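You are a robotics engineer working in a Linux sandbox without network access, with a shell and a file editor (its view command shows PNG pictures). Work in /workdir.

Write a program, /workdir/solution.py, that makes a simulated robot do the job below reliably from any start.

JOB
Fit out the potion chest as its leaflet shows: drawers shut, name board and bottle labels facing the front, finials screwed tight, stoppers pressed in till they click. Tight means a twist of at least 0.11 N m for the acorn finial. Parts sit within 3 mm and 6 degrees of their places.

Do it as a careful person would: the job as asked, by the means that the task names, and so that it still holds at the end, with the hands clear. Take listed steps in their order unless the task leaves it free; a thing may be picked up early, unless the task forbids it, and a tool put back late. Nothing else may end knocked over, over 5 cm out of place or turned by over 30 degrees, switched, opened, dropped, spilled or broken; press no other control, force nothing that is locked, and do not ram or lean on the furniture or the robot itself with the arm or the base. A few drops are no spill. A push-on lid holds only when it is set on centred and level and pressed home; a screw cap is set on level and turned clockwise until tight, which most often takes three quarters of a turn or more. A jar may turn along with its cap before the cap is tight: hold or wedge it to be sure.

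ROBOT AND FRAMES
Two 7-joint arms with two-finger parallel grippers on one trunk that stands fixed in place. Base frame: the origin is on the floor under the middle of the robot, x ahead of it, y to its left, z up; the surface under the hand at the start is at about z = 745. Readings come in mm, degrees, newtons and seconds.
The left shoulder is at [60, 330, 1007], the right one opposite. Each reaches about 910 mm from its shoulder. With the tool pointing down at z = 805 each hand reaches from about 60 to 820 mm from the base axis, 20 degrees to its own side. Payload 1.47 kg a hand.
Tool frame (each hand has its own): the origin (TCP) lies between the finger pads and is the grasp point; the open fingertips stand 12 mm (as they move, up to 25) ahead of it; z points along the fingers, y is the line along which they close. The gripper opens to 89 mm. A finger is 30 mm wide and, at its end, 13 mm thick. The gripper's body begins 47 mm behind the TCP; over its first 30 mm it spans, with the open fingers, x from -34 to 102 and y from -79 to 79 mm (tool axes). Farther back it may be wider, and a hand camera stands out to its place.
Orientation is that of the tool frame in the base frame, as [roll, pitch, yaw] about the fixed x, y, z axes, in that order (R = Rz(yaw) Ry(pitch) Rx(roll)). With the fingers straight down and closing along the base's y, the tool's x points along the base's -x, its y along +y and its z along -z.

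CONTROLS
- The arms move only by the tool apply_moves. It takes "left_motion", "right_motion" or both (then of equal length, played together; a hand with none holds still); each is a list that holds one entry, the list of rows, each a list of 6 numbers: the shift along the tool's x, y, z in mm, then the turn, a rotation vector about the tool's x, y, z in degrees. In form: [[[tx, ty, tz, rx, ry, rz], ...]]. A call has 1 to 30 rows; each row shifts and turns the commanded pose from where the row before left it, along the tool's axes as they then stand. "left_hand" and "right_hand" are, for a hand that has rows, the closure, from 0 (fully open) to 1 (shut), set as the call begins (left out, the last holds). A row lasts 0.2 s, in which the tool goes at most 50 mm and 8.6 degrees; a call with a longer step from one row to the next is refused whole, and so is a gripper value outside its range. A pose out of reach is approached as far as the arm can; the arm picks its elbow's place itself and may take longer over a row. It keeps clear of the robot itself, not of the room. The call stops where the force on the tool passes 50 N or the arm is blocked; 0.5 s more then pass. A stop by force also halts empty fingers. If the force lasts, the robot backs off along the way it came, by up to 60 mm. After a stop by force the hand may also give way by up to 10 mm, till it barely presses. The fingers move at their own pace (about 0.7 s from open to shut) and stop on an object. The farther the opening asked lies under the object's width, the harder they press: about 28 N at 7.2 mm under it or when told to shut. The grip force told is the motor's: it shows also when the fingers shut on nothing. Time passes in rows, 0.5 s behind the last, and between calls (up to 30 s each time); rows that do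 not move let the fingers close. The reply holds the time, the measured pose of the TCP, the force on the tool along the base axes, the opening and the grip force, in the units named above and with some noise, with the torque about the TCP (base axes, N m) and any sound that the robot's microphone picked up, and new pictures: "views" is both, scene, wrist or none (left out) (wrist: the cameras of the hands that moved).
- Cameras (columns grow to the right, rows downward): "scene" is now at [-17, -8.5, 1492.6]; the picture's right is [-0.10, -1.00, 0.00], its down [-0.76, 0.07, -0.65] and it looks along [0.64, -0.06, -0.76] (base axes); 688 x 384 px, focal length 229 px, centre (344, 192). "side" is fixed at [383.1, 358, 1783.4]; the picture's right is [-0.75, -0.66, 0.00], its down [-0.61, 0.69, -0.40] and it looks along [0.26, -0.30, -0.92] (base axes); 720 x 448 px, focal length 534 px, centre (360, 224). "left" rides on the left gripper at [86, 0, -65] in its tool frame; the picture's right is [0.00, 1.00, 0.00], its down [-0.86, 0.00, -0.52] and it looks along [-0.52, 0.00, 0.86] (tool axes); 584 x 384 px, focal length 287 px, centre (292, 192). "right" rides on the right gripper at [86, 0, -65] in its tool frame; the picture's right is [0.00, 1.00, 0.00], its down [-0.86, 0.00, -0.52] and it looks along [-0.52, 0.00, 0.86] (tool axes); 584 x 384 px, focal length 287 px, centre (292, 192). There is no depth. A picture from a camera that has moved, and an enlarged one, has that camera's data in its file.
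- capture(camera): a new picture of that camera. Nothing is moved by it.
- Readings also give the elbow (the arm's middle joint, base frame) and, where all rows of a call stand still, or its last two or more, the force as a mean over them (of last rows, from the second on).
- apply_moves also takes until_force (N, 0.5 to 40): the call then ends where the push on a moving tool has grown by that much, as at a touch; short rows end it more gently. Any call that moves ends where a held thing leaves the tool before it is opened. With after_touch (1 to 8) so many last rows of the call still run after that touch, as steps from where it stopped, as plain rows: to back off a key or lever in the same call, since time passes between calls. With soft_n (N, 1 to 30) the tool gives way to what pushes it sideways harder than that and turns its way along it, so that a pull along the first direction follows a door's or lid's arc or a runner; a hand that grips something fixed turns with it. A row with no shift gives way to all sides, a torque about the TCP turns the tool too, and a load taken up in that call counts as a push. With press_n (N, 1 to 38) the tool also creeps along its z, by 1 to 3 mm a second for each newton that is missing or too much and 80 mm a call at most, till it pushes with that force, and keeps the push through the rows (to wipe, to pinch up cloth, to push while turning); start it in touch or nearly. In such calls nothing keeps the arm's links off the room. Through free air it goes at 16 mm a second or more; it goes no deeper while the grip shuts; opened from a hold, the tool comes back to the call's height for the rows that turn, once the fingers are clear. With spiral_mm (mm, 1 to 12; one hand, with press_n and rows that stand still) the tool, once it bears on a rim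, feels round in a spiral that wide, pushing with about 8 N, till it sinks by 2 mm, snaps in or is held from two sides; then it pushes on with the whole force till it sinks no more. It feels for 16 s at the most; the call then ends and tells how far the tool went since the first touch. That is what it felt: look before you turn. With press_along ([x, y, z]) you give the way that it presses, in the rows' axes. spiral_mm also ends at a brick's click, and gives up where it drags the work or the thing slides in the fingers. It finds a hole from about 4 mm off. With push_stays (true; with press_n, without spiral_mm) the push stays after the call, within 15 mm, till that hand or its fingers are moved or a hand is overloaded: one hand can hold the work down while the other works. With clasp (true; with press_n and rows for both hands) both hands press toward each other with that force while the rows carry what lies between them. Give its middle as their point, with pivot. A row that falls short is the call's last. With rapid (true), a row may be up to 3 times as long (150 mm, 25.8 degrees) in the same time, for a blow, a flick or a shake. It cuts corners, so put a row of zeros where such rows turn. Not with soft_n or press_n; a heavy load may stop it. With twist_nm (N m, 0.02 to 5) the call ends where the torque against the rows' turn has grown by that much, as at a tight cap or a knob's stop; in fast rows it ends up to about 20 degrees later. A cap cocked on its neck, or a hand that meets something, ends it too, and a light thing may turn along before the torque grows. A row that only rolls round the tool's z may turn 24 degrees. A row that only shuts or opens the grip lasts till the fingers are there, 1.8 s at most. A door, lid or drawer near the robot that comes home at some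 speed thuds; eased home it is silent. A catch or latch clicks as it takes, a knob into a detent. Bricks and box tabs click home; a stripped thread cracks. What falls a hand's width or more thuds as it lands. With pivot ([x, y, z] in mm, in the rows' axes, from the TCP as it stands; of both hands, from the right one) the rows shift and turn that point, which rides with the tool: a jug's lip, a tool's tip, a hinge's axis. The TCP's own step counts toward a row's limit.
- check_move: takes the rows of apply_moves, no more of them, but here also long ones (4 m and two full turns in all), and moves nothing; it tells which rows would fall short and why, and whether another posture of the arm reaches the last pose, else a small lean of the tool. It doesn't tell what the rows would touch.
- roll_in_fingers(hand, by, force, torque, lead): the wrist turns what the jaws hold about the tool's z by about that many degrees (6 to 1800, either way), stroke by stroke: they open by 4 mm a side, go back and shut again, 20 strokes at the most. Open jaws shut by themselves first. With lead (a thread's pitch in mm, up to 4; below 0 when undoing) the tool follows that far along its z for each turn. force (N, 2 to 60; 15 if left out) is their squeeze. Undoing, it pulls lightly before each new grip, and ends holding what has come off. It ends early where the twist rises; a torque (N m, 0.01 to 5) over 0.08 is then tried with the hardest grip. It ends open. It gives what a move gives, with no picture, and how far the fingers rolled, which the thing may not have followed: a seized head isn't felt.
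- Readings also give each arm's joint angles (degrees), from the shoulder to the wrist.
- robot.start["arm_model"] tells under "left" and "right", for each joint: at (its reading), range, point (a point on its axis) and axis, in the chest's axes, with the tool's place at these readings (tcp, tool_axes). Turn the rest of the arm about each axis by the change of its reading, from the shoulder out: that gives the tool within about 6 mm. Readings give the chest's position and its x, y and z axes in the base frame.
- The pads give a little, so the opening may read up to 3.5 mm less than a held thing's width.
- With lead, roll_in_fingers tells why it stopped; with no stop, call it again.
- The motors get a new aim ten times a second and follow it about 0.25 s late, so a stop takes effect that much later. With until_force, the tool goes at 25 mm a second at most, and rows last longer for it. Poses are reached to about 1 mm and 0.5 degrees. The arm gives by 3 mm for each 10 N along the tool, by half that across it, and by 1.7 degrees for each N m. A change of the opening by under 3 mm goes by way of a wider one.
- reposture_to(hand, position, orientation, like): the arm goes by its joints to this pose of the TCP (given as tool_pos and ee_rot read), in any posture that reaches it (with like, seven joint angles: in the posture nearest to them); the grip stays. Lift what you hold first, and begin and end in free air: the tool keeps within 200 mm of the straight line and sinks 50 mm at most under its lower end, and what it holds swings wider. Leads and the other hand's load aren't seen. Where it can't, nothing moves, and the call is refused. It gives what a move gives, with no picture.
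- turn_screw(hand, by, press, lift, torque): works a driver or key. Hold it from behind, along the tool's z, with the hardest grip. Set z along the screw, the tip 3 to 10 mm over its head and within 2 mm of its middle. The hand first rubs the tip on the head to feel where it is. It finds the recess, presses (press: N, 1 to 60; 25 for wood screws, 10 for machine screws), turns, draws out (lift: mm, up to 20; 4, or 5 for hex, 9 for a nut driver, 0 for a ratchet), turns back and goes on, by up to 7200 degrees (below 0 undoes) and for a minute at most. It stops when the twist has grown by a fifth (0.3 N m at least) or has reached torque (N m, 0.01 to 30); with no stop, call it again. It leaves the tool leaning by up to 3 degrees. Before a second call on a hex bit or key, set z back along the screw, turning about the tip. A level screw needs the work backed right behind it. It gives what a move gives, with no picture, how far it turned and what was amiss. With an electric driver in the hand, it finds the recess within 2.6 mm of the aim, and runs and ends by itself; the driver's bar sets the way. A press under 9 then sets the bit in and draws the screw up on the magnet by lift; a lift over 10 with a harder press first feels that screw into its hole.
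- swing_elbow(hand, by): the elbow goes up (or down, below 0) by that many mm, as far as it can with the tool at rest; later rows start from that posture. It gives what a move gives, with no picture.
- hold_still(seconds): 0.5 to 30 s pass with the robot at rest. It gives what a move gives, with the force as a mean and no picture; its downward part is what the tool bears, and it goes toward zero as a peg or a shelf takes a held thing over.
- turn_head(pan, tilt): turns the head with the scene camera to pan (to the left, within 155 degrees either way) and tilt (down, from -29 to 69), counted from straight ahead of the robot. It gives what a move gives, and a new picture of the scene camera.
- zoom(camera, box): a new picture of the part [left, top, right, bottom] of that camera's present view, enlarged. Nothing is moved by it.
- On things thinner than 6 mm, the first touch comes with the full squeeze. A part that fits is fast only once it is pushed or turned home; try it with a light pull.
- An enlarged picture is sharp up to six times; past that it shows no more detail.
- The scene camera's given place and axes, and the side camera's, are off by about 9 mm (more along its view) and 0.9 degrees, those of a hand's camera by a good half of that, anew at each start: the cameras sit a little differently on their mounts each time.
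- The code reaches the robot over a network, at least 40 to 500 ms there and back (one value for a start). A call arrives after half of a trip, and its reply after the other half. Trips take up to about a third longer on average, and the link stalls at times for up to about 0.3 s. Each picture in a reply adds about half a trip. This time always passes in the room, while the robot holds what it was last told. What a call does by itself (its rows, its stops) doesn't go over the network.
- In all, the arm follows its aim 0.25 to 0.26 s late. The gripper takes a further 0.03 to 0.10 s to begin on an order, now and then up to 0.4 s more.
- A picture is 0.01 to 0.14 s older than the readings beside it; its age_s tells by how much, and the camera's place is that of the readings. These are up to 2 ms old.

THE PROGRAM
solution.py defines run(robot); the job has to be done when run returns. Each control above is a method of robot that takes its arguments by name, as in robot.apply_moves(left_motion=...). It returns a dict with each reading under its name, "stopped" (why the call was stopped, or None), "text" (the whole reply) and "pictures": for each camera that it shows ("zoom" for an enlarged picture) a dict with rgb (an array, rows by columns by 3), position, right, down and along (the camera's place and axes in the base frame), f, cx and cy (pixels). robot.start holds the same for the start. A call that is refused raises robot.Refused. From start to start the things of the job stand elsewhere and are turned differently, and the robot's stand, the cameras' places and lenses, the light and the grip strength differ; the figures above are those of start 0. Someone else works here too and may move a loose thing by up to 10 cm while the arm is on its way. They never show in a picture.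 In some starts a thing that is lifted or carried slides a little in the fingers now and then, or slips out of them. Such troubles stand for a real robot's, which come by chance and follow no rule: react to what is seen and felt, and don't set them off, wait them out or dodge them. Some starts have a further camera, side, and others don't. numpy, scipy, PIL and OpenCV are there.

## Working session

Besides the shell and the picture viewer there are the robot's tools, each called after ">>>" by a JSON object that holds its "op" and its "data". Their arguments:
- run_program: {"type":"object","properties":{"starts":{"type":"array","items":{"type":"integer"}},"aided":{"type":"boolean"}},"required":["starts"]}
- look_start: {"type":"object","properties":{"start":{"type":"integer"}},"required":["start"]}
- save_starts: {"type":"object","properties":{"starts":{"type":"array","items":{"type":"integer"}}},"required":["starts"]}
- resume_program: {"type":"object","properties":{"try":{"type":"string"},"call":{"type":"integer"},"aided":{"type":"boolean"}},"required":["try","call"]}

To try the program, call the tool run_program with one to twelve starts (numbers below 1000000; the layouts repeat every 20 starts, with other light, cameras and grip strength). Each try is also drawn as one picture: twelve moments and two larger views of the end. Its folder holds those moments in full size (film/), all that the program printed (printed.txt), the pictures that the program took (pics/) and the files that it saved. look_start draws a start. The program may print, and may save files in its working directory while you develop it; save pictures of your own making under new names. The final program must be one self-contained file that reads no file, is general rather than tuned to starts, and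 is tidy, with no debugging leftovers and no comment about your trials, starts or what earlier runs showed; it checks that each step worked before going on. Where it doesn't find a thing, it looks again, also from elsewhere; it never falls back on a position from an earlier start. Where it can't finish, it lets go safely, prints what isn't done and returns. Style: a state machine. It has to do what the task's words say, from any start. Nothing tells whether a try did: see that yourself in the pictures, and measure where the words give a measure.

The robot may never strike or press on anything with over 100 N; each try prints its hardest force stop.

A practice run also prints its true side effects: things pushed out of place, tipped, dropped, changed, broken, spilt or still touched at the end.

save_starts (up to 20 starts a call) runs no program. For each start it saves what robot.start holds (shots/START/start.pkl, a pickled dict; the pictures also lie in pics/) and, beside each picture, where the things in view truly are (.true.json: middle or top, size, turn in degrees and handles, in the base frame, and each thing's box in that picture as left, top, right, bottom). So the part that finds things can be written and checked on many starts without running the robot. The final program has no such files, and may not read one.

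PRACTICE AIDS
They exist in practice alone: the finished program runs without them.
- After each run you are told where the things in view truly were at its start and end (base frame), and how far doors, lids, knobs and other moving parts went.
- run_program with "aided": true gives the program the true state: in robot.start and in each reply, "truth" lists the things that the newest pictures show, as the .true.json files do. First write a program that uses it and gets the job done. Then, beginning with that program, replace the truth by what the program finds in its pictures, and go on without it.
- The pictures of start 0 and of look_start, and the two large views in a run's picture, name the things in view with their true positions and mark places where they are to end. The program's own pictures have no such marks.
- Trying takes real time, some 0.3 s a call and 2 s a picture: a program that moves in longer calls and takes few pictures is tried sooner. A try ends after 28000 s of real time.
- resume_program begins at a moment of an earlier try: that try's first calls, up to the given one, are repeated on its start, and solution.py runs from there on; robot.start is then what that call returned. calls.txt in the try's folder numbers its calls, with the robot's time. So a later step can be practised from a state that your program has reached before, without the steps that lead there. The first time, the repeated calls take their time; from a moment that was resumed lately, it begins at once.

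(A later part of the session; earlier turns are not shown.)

View /workdir/tmp/side1.png

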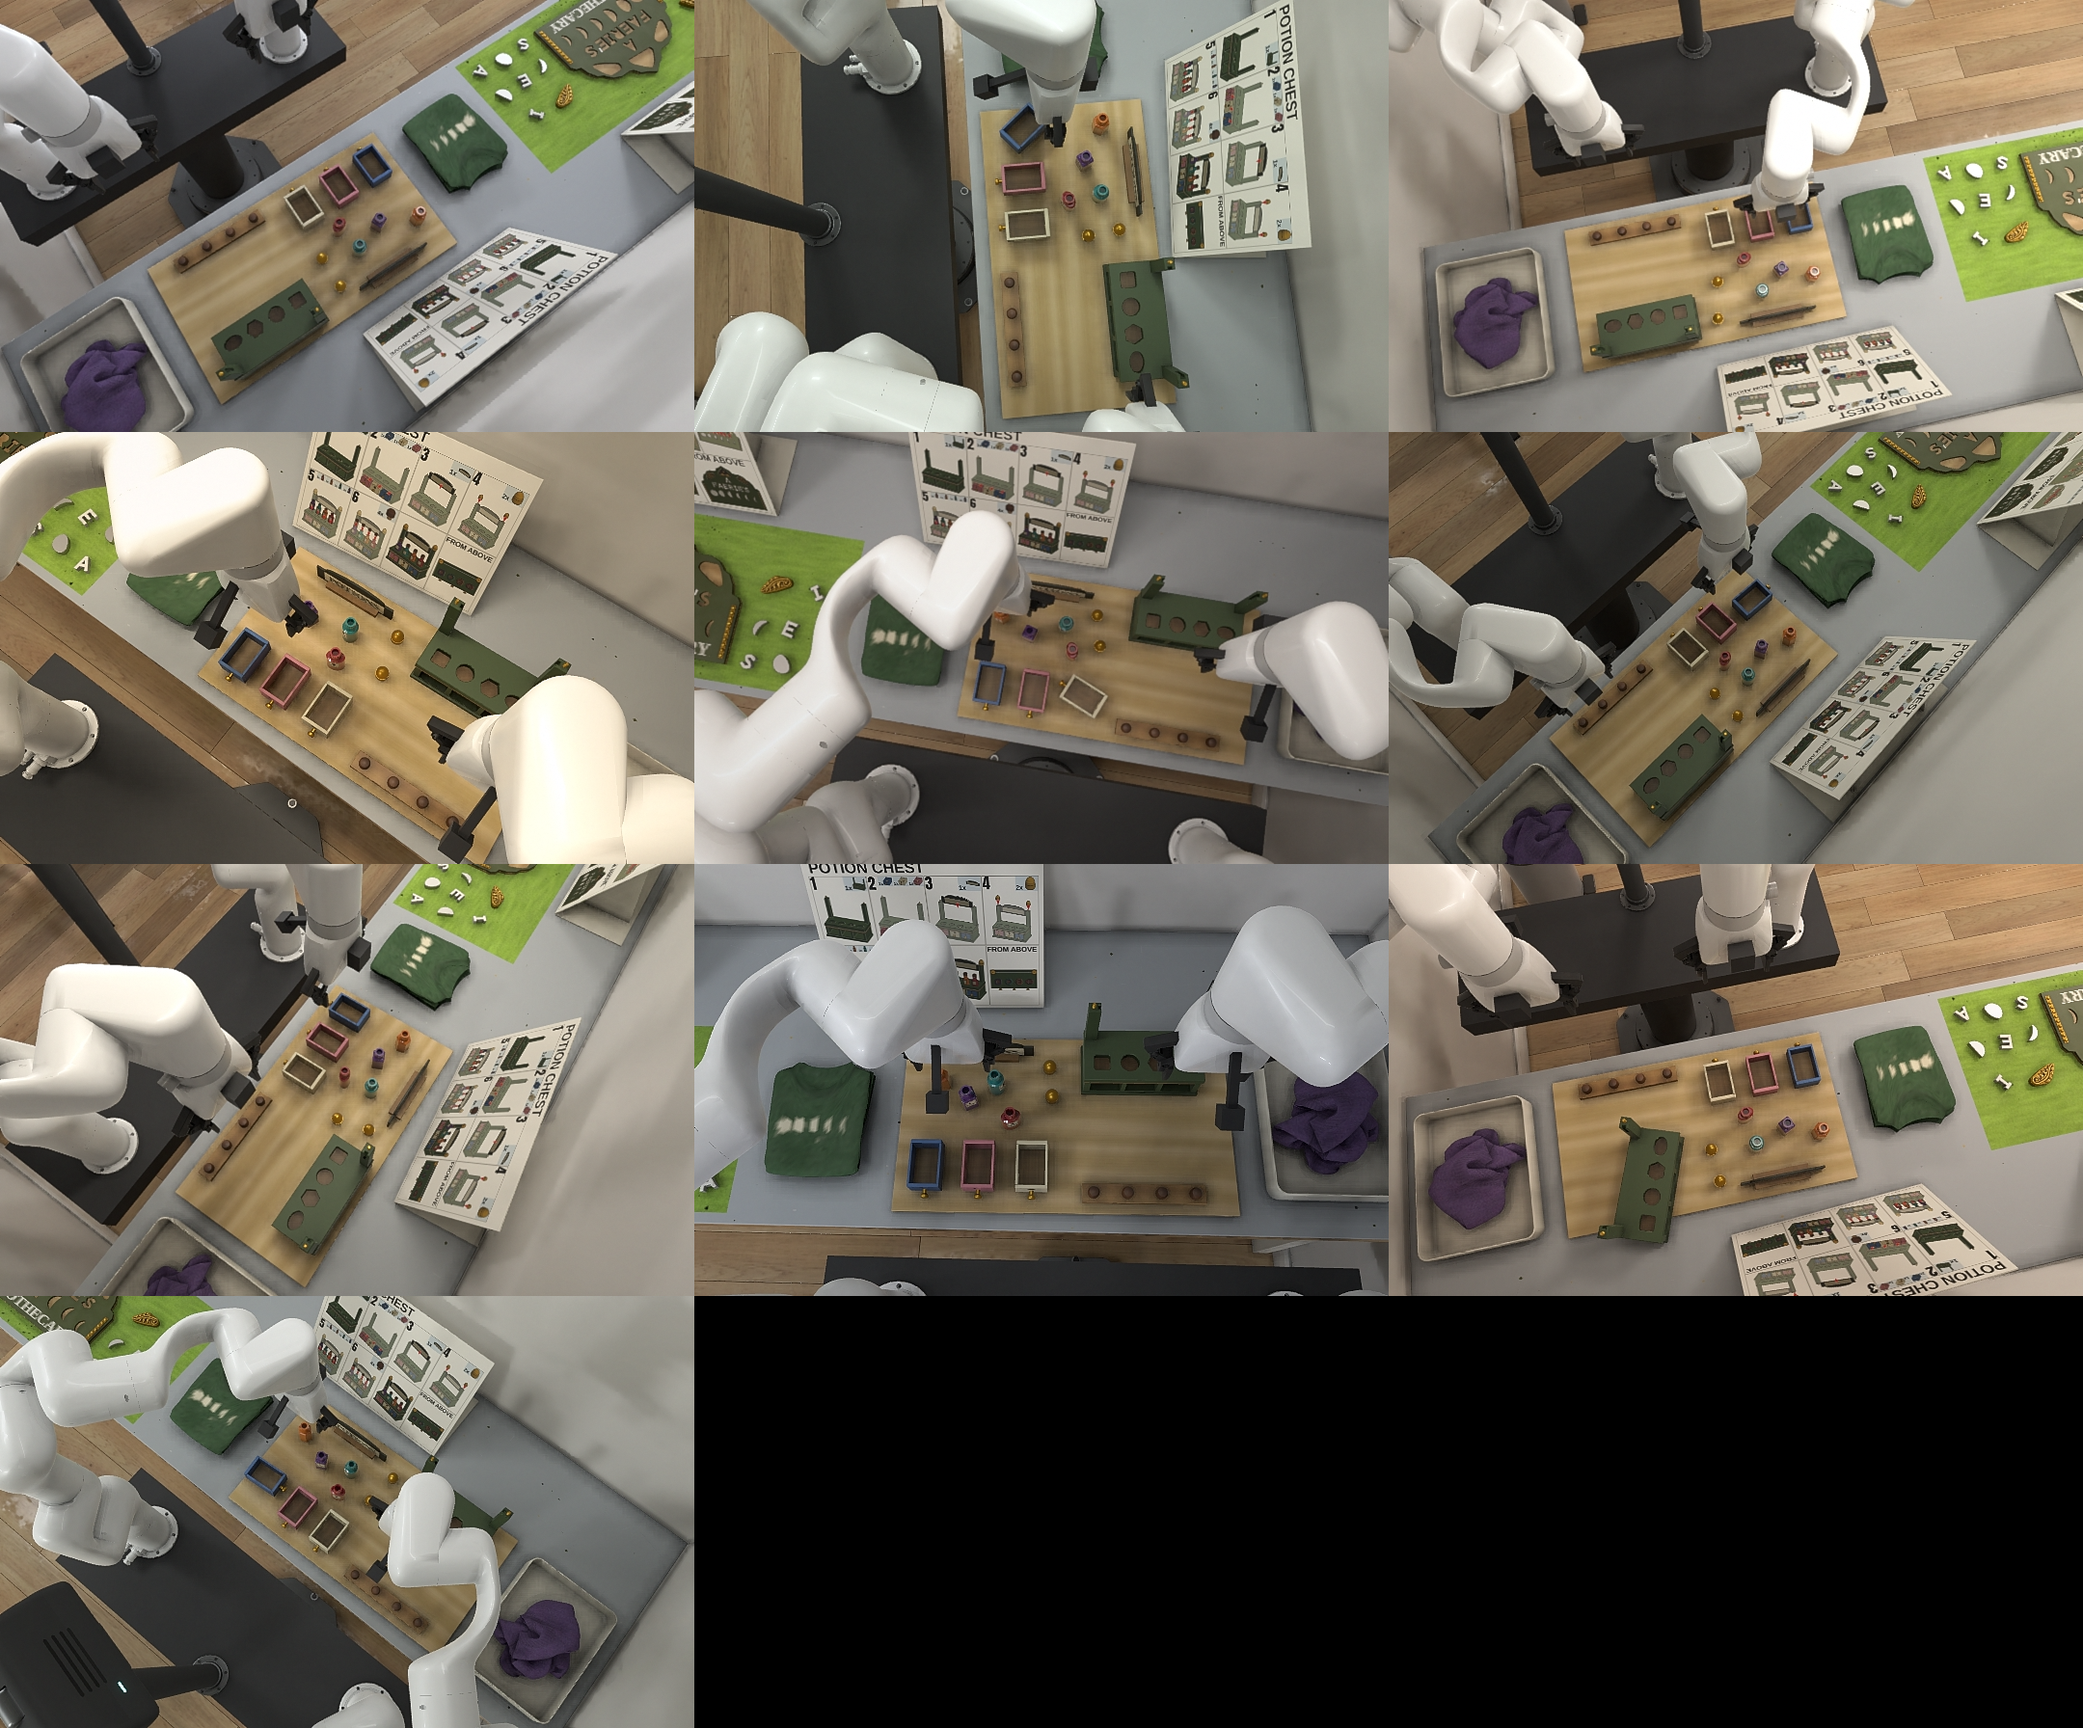

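```bash
cd /workdir; cat > tmp/base.py <<'E'
import numpy as np, pickle, time, json
from scipy.spatial.transform import Rotation as Rot
from PIL import Image

def rpy(r): return Rot.from_euler('xyz', r, degrees=True).as_matrix()
def Rz(a): return Rot.from_euler('z', a, degrees=True).as_matrix()
def Ry(a): return Rot.from_euler('y', a, degrees=True).as_matrix()
def Rx(a): return Rot.from_euler('x', a, degrees=True).as_matrix()
DOWN=np.diag([-1.,1,-1])
CAMP=np.array([86.,0,-65])
class Bot:
    def __init__(s,robot):
        s.r=robot; s.last=robot.start; s.n=0
    def pose(s,h):
        return np.array(s.last[h+'_tool_pos'],float), rpy(s.last[h+'_ee_rot'])
    def rows(s,p0,R0,p1,R1,step=45,turn=8):
        rv=Rot.from_matrix(R0.T@R1).as_rotvec(degrees=True)
        n=max(1,int(np.ceil(max(np.linalg.norm(p1-p0)/step,np.linalg.norm(rv)/turn))))
        out=[];R=R0
        for i in range(n):
            out.append([*(R.T@(p1-p0)/n),*(rv/n)]); R=R@Rot.from_rotvec(rv/n,degrees=True).as_matrix()
        return [[float(v) for v in r] for r in out]
    def go(s,h,p,R=None,grip=None,step=45,turn=8,**kw):
        p0,R0=s.pose(h)
        if R is None: R=R0
        rows=s.rows(p0,R0,np.array(p,float),R,step,turn)
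        for i in range(0,len(rows),30):
            a={h+'_motion':[rows[i:i+30]]}
            if grip is not None: a[h+'_hand']=grip
            s.last=s.r.apply_moves(**a,**kw)
            if s.last['stopped']: print('STOPPED',s.last['stopped']); break
        p1,R1=s.pose(h)
        print(h,'at',p1,'err',np.round(p1-p,1),np.round(Rot.from_matrix(R1@R.T).as_rotvec(degrees=True),1),'F',s.last[h+'_wrist_force'],'w',s.last[h+'_grip_width'],'J',s.last[h+'_joint angles'],'t',s.last['time'])
        return s.last
    def save(s,name,pic,extra=None):
        d=dict(pic); d['extra']=extra
        pickle.dump(d,open(name+'.pkl','wb')); Image.fromarray(pic['rgb']).save(name+'.png')
    def snap(s,cam,name,box=None):
        r=s.r.capture(camera=cam) if box is None else s.r.zoom(camera=cam,box=box)
        pic=r['pictures'][cam if box is None else 'zoom']
        s.save(name,pic,{k:v for k,v in r.items() if k!='pictures'})
        return pic
    def aim(s,h,target,R,dist):
        along=R@np.array([-.5177,0,.8555])
        return s.go(h,np.array(target)-along*dist-R@CAMP,R)
E
cat tmp/base.py > solution.py; cat >> solution.py <<'E'
def run(robot):
    b=Bot(robot)
    b.go('right',[350,-350,1108])
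    b.aim('left',[850,150,900],Ry(-30)@DOWN,420)
    p=b.snap('left','leaf0')
    t=time.time()
    p=b.snap('left','leafz',[146,96,438,288]); print(p['rgb'].shape,p['f'],time.time()-t)
    for i,(x,y) in enumerate([(180,120),(280,120),(180,190),(280,190)]):
        p=b.snap('left',f'leafz{i}',[x,y,x+130,y+85]); print(p['rgb'].shape,p['f'],p['cx'],p['cy'])
    r=robot.zoom(camera='left',box=[100,100,200,200]); print(r['text'], r.keys(), r['pictures']['zoom']['rgb'].shape)
    r=robot.zoom(camera='left',box=[0,0,584,384]); print( r['pictures']['zoom']['rgb'].shape)
    b.aim('left',[620,150,780],Ry(-20)@DOWN,280)
    b.snap('left','bot0'); b.snap('left','bot1',[146,96,438,288])
    b.aim('left',[470,150,780],DOWN,280)
    b.snap('left','dr0'); b.snap('left','dr1',[146,96,438,288])
    b.go('left',[350,350,1108],DOWN)
    b.aim('right',[683,-133,850],Ry(-30)@DOWN,330)
    b.snap('right','ch0'); b.snap('right','ch1',[146,96,438,288])
    b.aim('right',[683,-133,850],Ry(20)@DOWN,330)
    b.snap('right','ch2'); b.snap('right','ch3',[146,96,438,288])
    b.aim('right',[445,-145,770],DOWN,250)
    b.snap('right','ck0'); b.snap('right','ck1',[146,96,438,288])
    print(b.last['text'])
E
```

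```text
(no output)
```

>>> {"op": "run_program", "data": {"starts": [0], "aided": true}}

```text
start 0: the program ran to its end; ended at 20 s after 26 calls; force stops 0; side effects: none; picture: runs/002_start0/film.png
truly, at the start (base frame, mm): potion chest middle [683.0, -133.0, 854.0], turned -87.0 degrees; pink chest drawer middle [469.0, 152.0, 773.0], turned -87.0 degrees; cream chest drawer middle [473.0, 57.0, 773.0], turned -87.0 degrees; blue chest drawer middle [464.0, 247.0, 773.0], turned -87.0 degrees; potions name board middle [701.0, 158.0, 783.0], turned -87.0 degrees; purple potion bottle middle [600.0, 183.0, 789.0], turned -62.0 degrees; teal potion bottle middle [628.0, 115.0, 789.0], turned -117.0 degrees; orange potion bottle middle [621.0, 255.0, 789.0], turned -102.0 degrees; red potion bottle middle [567.0, 88.0, 789.0], turned 34.0 degrees; acorn finial middle [609.0, 41.0, 770.0], turned 110.0 degrees; acorn finial middle [677.0, 37.0, 770.0], turned 93.0 degrees; cork stopper middle [441.0, -55.0, 770.0], turned 93.0 degrees; cork stopper middle [444.0, -115.0, 770.0], turned 93.0 degrees; cork stopper middle [447.0, -175.0, 770.0], turned 93.0 degrees; cork stopper middle [450.0, -234.0, 770.0], turned 93.0 degrees; chest project board middle [574.0, 2.0, 755.0], turned -87.0 degrees
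truly, at the end (base frame, mm): potion chest middle [683.0, -133.0, 854.0], turned -87.0 degrees; pink chest drawer middle [469.0, 152.0, 773.0], turned -87.0 degrees; cream chest drawer middle [473.0, 57.0, 773.0], turned -87.0 degrees; blue chest drawer middle [464.0, 247.0, 773.0], turned -87.0 degrees; potions name board middle [701.0, 158.0, 783.0], turned -87.0 degrees; purple potion bottle middle [600.0, 183.0, 789.0], turned -62.0 degrees; teal potion bottle middle [628.0, 115.0, 789.0], turned -117.0 degrees; orange potion bottle middle [621.0, 255.0, 789.0], turned -102.0 degrees; red potion bottle middle [567.0, 88.0, 789.0], turned 34.0 degrees; acorn finial middle [609.0, 41.0, 770.0], turned 110.0 degrees; acorn finial middle [677.0, 37.0, 770.0], turned 93.0 degrees; cork stopper middle [441.0, -55.0, 770.0], turned 93.0 degrees; cork stopper middle [444.0, -115.0, 770.0], turned 93.0 degrees; cork stopper middle [447.0, -175.0, 770.0], turned 93.0 degrees; cork stopper middle [450.0, -234.0, 770.0], turned 93.0 degrees; chest project board middle [574.0, 2.0, 755.0], turned -87.0 degrees
right at [ 347.4 -351.7 1104.9] err [-2.6 -1.7 -3.1] [0.2 0.  0.1] F [-0.7, 0.5, 0.9] w 88.9 J [46.6, -45.8, -30.6, 124.9, -21.4, 96.0, -158.3] t 1.9
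left at [ 589.3  153.5 1089.4] err [0.3 3.5 0.2] [0.1 0.1 0. ] F [0.2, 0.7, 0.5] w 88.8 J [58.6, -6.3, -35.3, 113.0, -20.8, 45.9, -146.2] t 3.7
(384, 584, 3) 574.1 0.816960334777832
(384, 584, 3) 1289.5 503.1 324.5
(384, 584, 3) 1289.5 53.9 324.5
(384, 584, 3) 1289.5 503.1 10.1
(384, 584, 3) 1289.5 53.9 10.1
3.84 times; it has an f, cx and cy of its own dict_keys(['stopped', 'text', '3.84 times; it has an f, cx and cy of its own', 'truth', 'pictures']) (384, 584, 3)
(384, 584, 3)
left at [505.8 145.  923. ] err [ 0.9 -5.  -0.8] [-0.2 -0.1 -0.3] F [0.6, -0.1, -0.2] w 88.8 J [57.4, -5.9, -32.7, 136.4, -21.3, 31.8, -139.4] t 7.4
left at [411.1 151.1 956.1] err [0.1 1.1 1.6] [ 0.  -0.1  0.1] F [0.3, 0.3, 0.4] w 88.8 J [63.7, -16.7, -34.1, 133.0, -10.7, 61.3, -144.0] t 9.3
left at [ 350.8  349.8 1111.5] err [ 0.8 -0.2  3.5] [-0.2 -0.1  0.2] F [-0.2, -0.5, -0.6] w 88.8 J [50.2, -46.0, -32.0, 123.2, -22.5, 97.4, -156.1] t 11.7
right at [ 501.2 -129.5  998.2] err [0.3 3.5 2.4] [-0.1  0.4  0.1] F [-0.3, 0.8, 0.3] w 88.9 J [51.8, -15.2, -22.4, 135.6, -34.2, 36.6, -127.4] t 13.7
right at [ 637.7 -134.7 1065.4] err [-39.9  -1.7 -17.8] [  0.1 -11.8   0.1] F [-0.5, -1.4, 0.1] w 88.9 J [23.7, 51.0, -26.1, 24.6, 22.9, 114.3, -166.6] t 16.6
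right at [ 399.  -145.2  918.5] err [-2.6 -0.2 -0.4] [-0.2 -0.2 -0.1] F [-1.5, -0.8, 0.5] w 88.9 J [58.3, -14.4, -28.5, 138.7, -8.7, 54.3, -144.2] t 19.5
time: 19.5
left_tool_pos: [351.3, 350.1, 1111.3]
left_ee_rot: [-180.0, -0.1, -179.8]
left_wrist_force: [1.0, -0.3, 0.1]
left_wrist_torque: [0.01, 0.0, 0.02]
left_grip_width: 88.8
left_finger_force: 0.1
left_joint angles: [50.3, -45.7, -32.1, 123.0, -22.5, 97.5, -156.2]
left_elbow: [-31.4, 485.9, 1242.8]
right_tool_pos: [399.0, -145.2, 918.5]
right_ee_rot: [-179.8, 0.2, 179.9]
right_wrist_force: [-1.5, -0.8, 0.5]
right_wrist_torque: [0.01, -0.03, -0.01]
right_grip_width: 88.9
right_finger_force: 0.1
right_joint angles: [58.3, -14.4, -28.5, 138.7, -8.7, 54.3, -144.2]
right_elbow: [65.2, -368.7, 1304.1]
right joints allow a turn about the tool's z of: [330.0, -30.0]
chest position: [-0.1, -0.0, 1007.1]
chest axes: [[1.0, 0.0, 0.0], [0.0, 1.0, 0.0], [0.0, 0.0, 1.0]]
head pan, tilt: [-5.6, 49.8]
```

```bash
cd /workdir; ls runs/002_start0 runs/002_start0/pics; cat runs/002_start0/calls.txt | cut -c1-200 | head; cat > tmp/mont.py <<'E'
import sys
from PIL import Image
def mont(files,out,cols=2,scale=1):
    ims=[Image.open(f).convert('RGB') for f in files]
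    if scale!=1: ims=[i.resize((int(i.width*scale),int(i.height*scale)),Image.LANCZOS) for i in ims]
    w=max(i.width for i in ims);h=max(i.height for i in ims)
    M=Image.new('RGB',(w*cols,h*((len(ims)+cols-1)//cols)))
    for i,im in enumerate(ims): M.paste(im,((i%cols)*w,(i//cols)*h))
    M.save(out)
if __name__=='__main__':
    mont(sys.argv[4:],sys.argv[1],int(sys.argv[2]),float(sys.argv[3]))
E
cd runs/002_start0; python3 ../../tmp/mont.py ../../tmp/m.png 3 1 leaf0.png leafz.png bot0.png bot1.png dr0.png dr1.png ch0.png ch1.png ch2.png ch3.png ck0.png ck1.png
```

```text
runs/002_start0:
bot0.pkl
bot0.png
bot1.pkl
bot1.png
calls.txt
ch0.pkl
ch0.png
ch1.pkl
ch1.png
ch2.pkl
ch2.png
ch3.pkl
ch3.png
ck0.pkl
ck0.png
ck1.pkl
ck1.png
dr0.pkl
dr0.png
dr1.pkl
dr1.png
film
film.png
leaf0.pkl
leaf0.png
leafz.pkl
leafz.png
leafz0.pkl
leafz0.png
leafz1.pkl
leafz1.png
leafz2.pkl
leafz2.png
leafz3.pkl
leafz3.png
pics
printed.txt
solution.py

runs/002_start0/pics:
000_left.json
000_left.png
000_right.json
000_right.png
000_scene.json
000_scene.png
000_side.json
000_side.png
003_left.json
003_left.png
004_zoom.json
004_zoom.png
005_zoom.json
005_zoom.png
006_zoom.json
006_zoom.png
007_zoom.json
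007_zoom.png
008_zoom.json
008_zoom.png
010_zoom.json
010_zoom.png
011_zoom.json
011_zoom.png
013_left.json
013_left.png
014_zoom.json
014_zoom.png
016_left.json
016_left.png
017_zoom.json
017_zoom.png
021_right.json
021_right.png
022_zoom.json
022_zoom.png
024_right.json
024_right.png
025_zoom.json
025_zoom.png
028_right.json
028_right.png
029_zoom.json
029_zoom.png
1 1.9 s apply_moves
2 3.7 s apply_moves
3 3.8 s capture
4 4.0 s zoom
5 4.3 s zoom
6 4.6 s zoom
7 5.0 s zoom
8 5.3 s zoom
9 5.6 s zoom
10 5.8 s zoom
```

View /workdir/tmp/m.png

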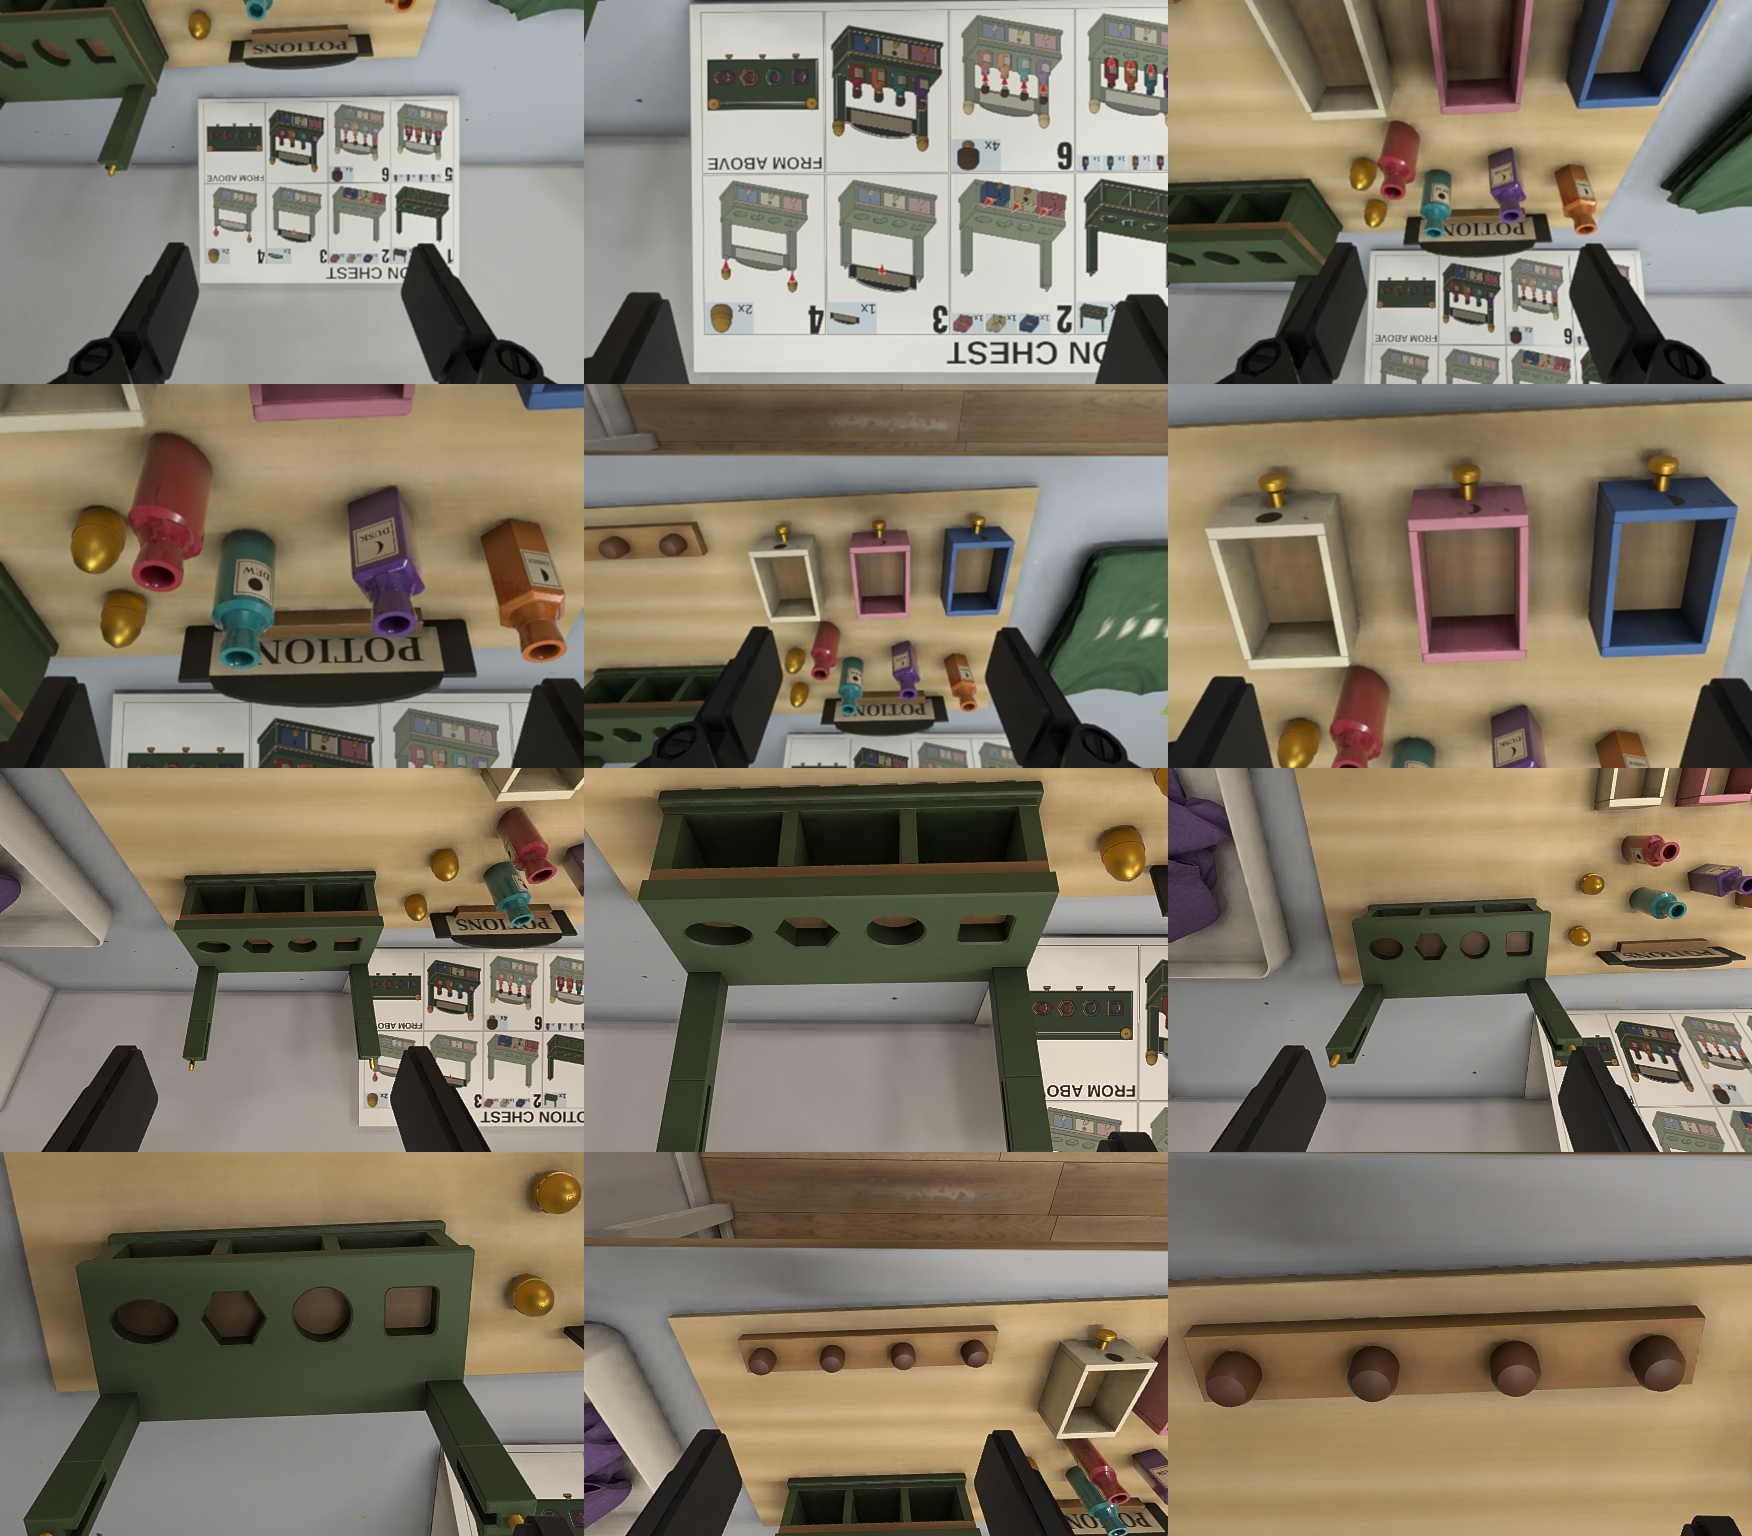

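```bash
cd /workdir; cat tmp/base.py > solution.py; cat >> solution.py <<'E'
def proj(p,X):
    d=np.array(X,float)-p['position']; z=d@p['along']
    return np.array([p['cx']+p['f']*(d@p['right'])/z,p['cy']+p['f']*(d@p['down'])/z])
def run(robot):
    b=Bot(robot)
    def zm(h,name,X,k):
        P,R=b.pose(h)
        p=dict(position=P+R@CAMP,right=R@[0,1,0],down=R@[-.8555,0,-.5177],along=R@[-.5177,0,.8555],f=287.1,cx=292,cy=192)
        u,v=proj(p,X); w=292/k; hh=192/k
        u=np.clip(u,w,584-w); v=np.clip(v,hh,384-hh)
        b.snap(h,name,[float(u-w),float(v-hh),float(u+w),float(v+hh)])
    def go(h,p,R):
        b.go(h,p,R); b.last=robot.hold_still(seconds=0.5); print('   ',b.pose(h)[0]-p)
    def aim(h,t,R,d):
        go(h,np.array(t)-R@np.array([-.5177,0,.8555])*d-R@CAMP,R)
    b.go('left',[350,450,1108])
    aim('right',[850,150,900],Ry(-30)@DOWN,420)
    for i,(x,y) in enumerate([(190,95),(325,95),(190,180),(325,180)]):
        p=b.snap('right',f'leafz{i}',[x,y,x+140,y+92])
    aim('right',[700,158,785],Ry(-20)@DOWN,250)
    zm('right','nb0',[700,158,785],2)
    aim('right',[700,158,785],Ry(25)@DOWN,250)
    zm('right','nb1',[700,158,785],2)
    aim('right',[600,170,785],Ry(31)@DOWN,280)
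    zm('right','bt0',[600,170,785],1.8)
    aim('right',[470,150,785],Ry(31)@DOWN,280)
    zm('right','dr0',[470,150,785],1.8)
    aim('right',[470,150,785],Ry(-25)@DOWN,260)
    zm('right','dr1',[440,150,775],1.8)
    aim('right',[640,40,770],Ry(-30)@DOWN,260)
    zm('right','fi0',[640,40,770],4)
    go('right',[450,-133,1050],Ry(-30)@DOWN)
    aim('right',[640,-133,790],Ry(-40)@DOWN,280)
    zm('right','cf0',[640,-133,790],2)
    zm('right','cf1',[720,-133,900],1.5)
    aim('right',[720,-133,930],Ry(-40)@DOWN,280)
    zm('right','cp0',[720,-40,930],4)
    zm('right','cp1',[720,-220,930],4)
    go('right',[550,-133,1080],DOWN)
    aim('right',[720,-133,930],Ry(10)@DOWN,220)
    zm('right','cp2',[715,-40,945],5)
    zm('right','cp3',[724,-220,945],5)
    zm('right','ct0',[670,-133,830],2)
    go('right',[400,-133,1080],DOWN)
    aim('right',[445,-145,770],Ry(-35)@DOWN,220)
    zm('right','ck0',[445,-145,770],4)
    aim('right',[445,-145,770],Ry(31)@DOWN,220)
    zm('right','ck1',[445,-145,770],2)
E
```

```text
(no output)
```

>>> {"op": "run_program", "data": {"starts": [0]}}

```text
start 0: the program ran to its end; ended at 53 s after 50 calls; force stops 0; side effects: none; picture: runs/003_start0/film.png
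truly, at the start (base frame, mm): potion chest middle [683.0, -133.0, 854.0], turned -87.0 degrees; pink chest drawer middle [469.0, 152.0, 773.0], turned -87.0 degrees; cream chest drawer middle [473.0, 57.0, 773.0], turned -87.0 degrees; blue chest drawer middle [464.0, 247.0, 773.0], turned -87.0 degrees; potions name board middle [701.0, 158.0, 783.0], turned -87.0 degrees; purple potion bottle middle [600.0, 183.0, 789.0], turned -62.0 degrees; teal potion bottle middle [628.0, 115.0, 789.0], turned -117.0 degrees; orange potion bottle middle [621.0, 255.0, 789.0], turned -102.0 degrees; red potion bottle middle [567.0, 88.0, 789.0], turned 34.0 degrees; acorn finial middle [609.0, 41.0, 770.0], turned 110.0 degrees; acorn finial middle [677.0, 37.0, 770.0], turned 93.0 degrees; cork stopper middle [441.0, -55.0, 770.0], turned 93.0 degrees; cork stopper middle [444.0, -115.0, 770.0], turned 93.0 degrees; cork stopper middle [447.0, -175.0, 770.0], turned 93.0 degrees; cork stopper middle [450.0, -234.0, 770.0], turned 93.0 degrees; chest project board middle [574.0, 2.0, 755.0], turned -87.0 degrees
truly, at the end (base frame, mm): potion chest middle [683.0, -133.0, 854.0], turned -87.0 degrees; pink chest drawer middle [469.0, 152.0, 773.0], turned -87.0 degrees; cream chest drawer middle [473.0, 57.0, 773.0], turned -87.0 degrees; blue chest drawer middle [464.0, 247.0, 773.0], turned -87.0 degrees; potions name board middle [701.0, 158.0, 783.0], turned -87.0 degrees; purple potion bottle middle [600.0, 183.0, 789.0], turned -62.0 degrees; teal potion bottle middle [628.0, 115.0, 789.0], turned -117.0 degrees; orange potion bottle middle [621.0, 255.0, 789.0], turned -102.0 degrees; red potion bottle middle [567.0, 88.0, 789.0], turned 34.0 degrees; acorn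 finial middle [609.0, 41.0, 770.0], turned 110.0 degrees; acorn finial middle [677.0, 37.0, 770.0], turned 93.0 degrees; cork stopper middle [441.0, -55.0, 770.0], turned 93.0 degrees; cork stopper middle [444.0, -115.0, 770.0], turned 93.0 degrees; cork stopper middle [447.0, -175.0, 770.0], turned 93.0 degrees; cork stopper middle [450.0, -234.0, 770.0], turned 93.0 degrees; chest project board middle [574.0, 2.0, 755.0], turned -87.0 degrees
.1244009 -1.4       -0.9445142]
right at [628.7 157.5 913.7] err [-94.9  -0.5 -24.6] [  0.1 -37.4   0.1] F [-0.1, 0.0, -1.2] w 88.9 J [45.0, 66.2, -7.8, 25.9, -1.0, 78.7, -137.6] t 11.0
    [-94.96087806  -0.6        -24.57876981]
right at [628.6 157.5 913.8] err [-10.8 -12.5 -51.2] [  0.1 -43.4   0.1] F [0.0, -0.5, 0.1] w 88.9 J [45.0, 66.5, -7.9, 25.4, -1.0, 79.0, -137.6] t 13.2
    [-10.75959021 -12.5        -51.17456541]
right at [625.4 156.8 914.7] err [116.    6.8 -50.3] [  0.2 -42.5   0.1] F [0.5, -0.4, 0.8] w 88.9 J [44.8, 66.2, -7.5, 25.6, -0.7, 79.7, -137.7] t 15.6
    [116.04040979   6.7        -50.37456541]
right at [359.1 149.  907.4] err [-0.3 -1.   0.3] [0.1 0.1 0. ] F [-0.2, -0.3, -0.1] w 88.9 J [75.9, 15.3, -12.1, 112.9, -27.9, 44.4, -96.7] t 20.0
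    [-0.31883599 -1.          0.26005784]
right at [518.   39.7 881.4] err [-1.2 -0.3 -0.6] [-0.1  0.1 -0.1] F [-1.2, 1.1, -0.3] w 88.9 J [63.1, 18.2, -21.6, 118.1, -32.3, 26.3, -109.3] t 23.3
    [-0.99443333 -0.7        -0.83737932]
right at [ 447.4 -130.1 1053. ] err [-2.6  2.9  3. ] [ 0.1 -0.1 -0.1] F [-0.6, 0.2, 0.6] w 88.9 J [62.0, -29.3, -23.7, 136.6, -38.8, 51.8, -121.7] t 26.5
    [-2.2  2.9  3. ]
right at [ 484.9 -133.8  887.1] err [ 2.3 -0.8  1.3] [0.2 0.2 0.1] F [0.3, -0.2, 0.5] w 88.9 J [46.7, -5.2, -22.8, 145.6, -85.1, 16.5, -77.6] t 29.0
    [ 1.45506558 -1.4         1.29078921]
right at [ 563.9 -132.2 1019.4] err [ 1.3  0.8 -6.4] [-0.1  0.1  0.3] F [-0.3, -0.8, 0.2] w 88.9 J [50.4, -8.7, -26.0, 130.7, -45.4, 26.3, -121.1] t 32.1
    [ 1.75506558  0.4        -6.00921079]
right at [ 547.6 -133.5 1081.5] err [-2.4 -0.5  1.5] [-0.  -0.2 -0.2] F [0.1, 0.0, -0.6] w 88.9 J [54.4, 11.6, -37.2, 86.5, 6.9, 84.1, -162.7] t 36.4
    [-2.5 -0.6  1.2]
right at [ 646.  -134.4 1069.1] err [-67.9  -1.4  12.9] [-0.1 -4.  -0.2] F [0.0, -0.1, 0.2] w 88.9 J [23.4, 52.5, -27.7, 21.6, 24.2, 113.8, -166.3] t 39.1
    [-68.02496451  -1.5         13.01809448]
right at [ 403.4 -131.5 1078.1] err [ 3.4  1.5 -1.9] [0.1 0.1 0.2] F [-0.7, -1.0, 0.5] w 88.9 J [60.6, -17.9, -25.8, 114.9, -7.6, 81.4, -143.1] t 44.1
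    [ 3.4  1.5 -1.8]
right at [ 348.3 -144.9  852.5] err [-3.2  0.1 -2.4] [ 0.  -0.2  0.1] F [-0.3, 0.1, 0.5] w 88.9 J [33.1, -23.4, 1.6, 167.8, -73.6, 19.3, -77.6] t 47.0
    [-3.08022015 -0.2        -2.72838226]
right at [ 483.  -146.   891.6] err [-1.5 -1.   1.6] [ 0.2 -0.2 -0.1] F [0.5, 0.4, 0.3] w 88.9 J [41.8, 29.5, -29.1, 93.0, 20.3, 92.1, -172.7] t 51.6
    [-1.24801652 -1.2         1.22194482]
```

```bash
cd /workdir/runs/003_start0; python3 - <<'E'
from PIL import Image
import sys
sys.path.insert(0,'/workdir/tmp')
from mont import mont
fs=[]
for n in ['leafz3','leafz2','leafz1','leafz0','nb0','nb1','dr1','fi0','cf0','cf1','cp0','cp2','cp3','ct0','ck0']:
    Image.open(n+'.png').rotate(180).save('/workdir/tmp/r_'+n+'.png'); fs.append('/workdir/tmp/r_'+n+'.png')
mont(fs[:4],'/workdir/tmp/m.png',2,1.2)
mont(fs[4:],'/workdir/tmp/m2.png',3)
E
```

```text
(no output)
```

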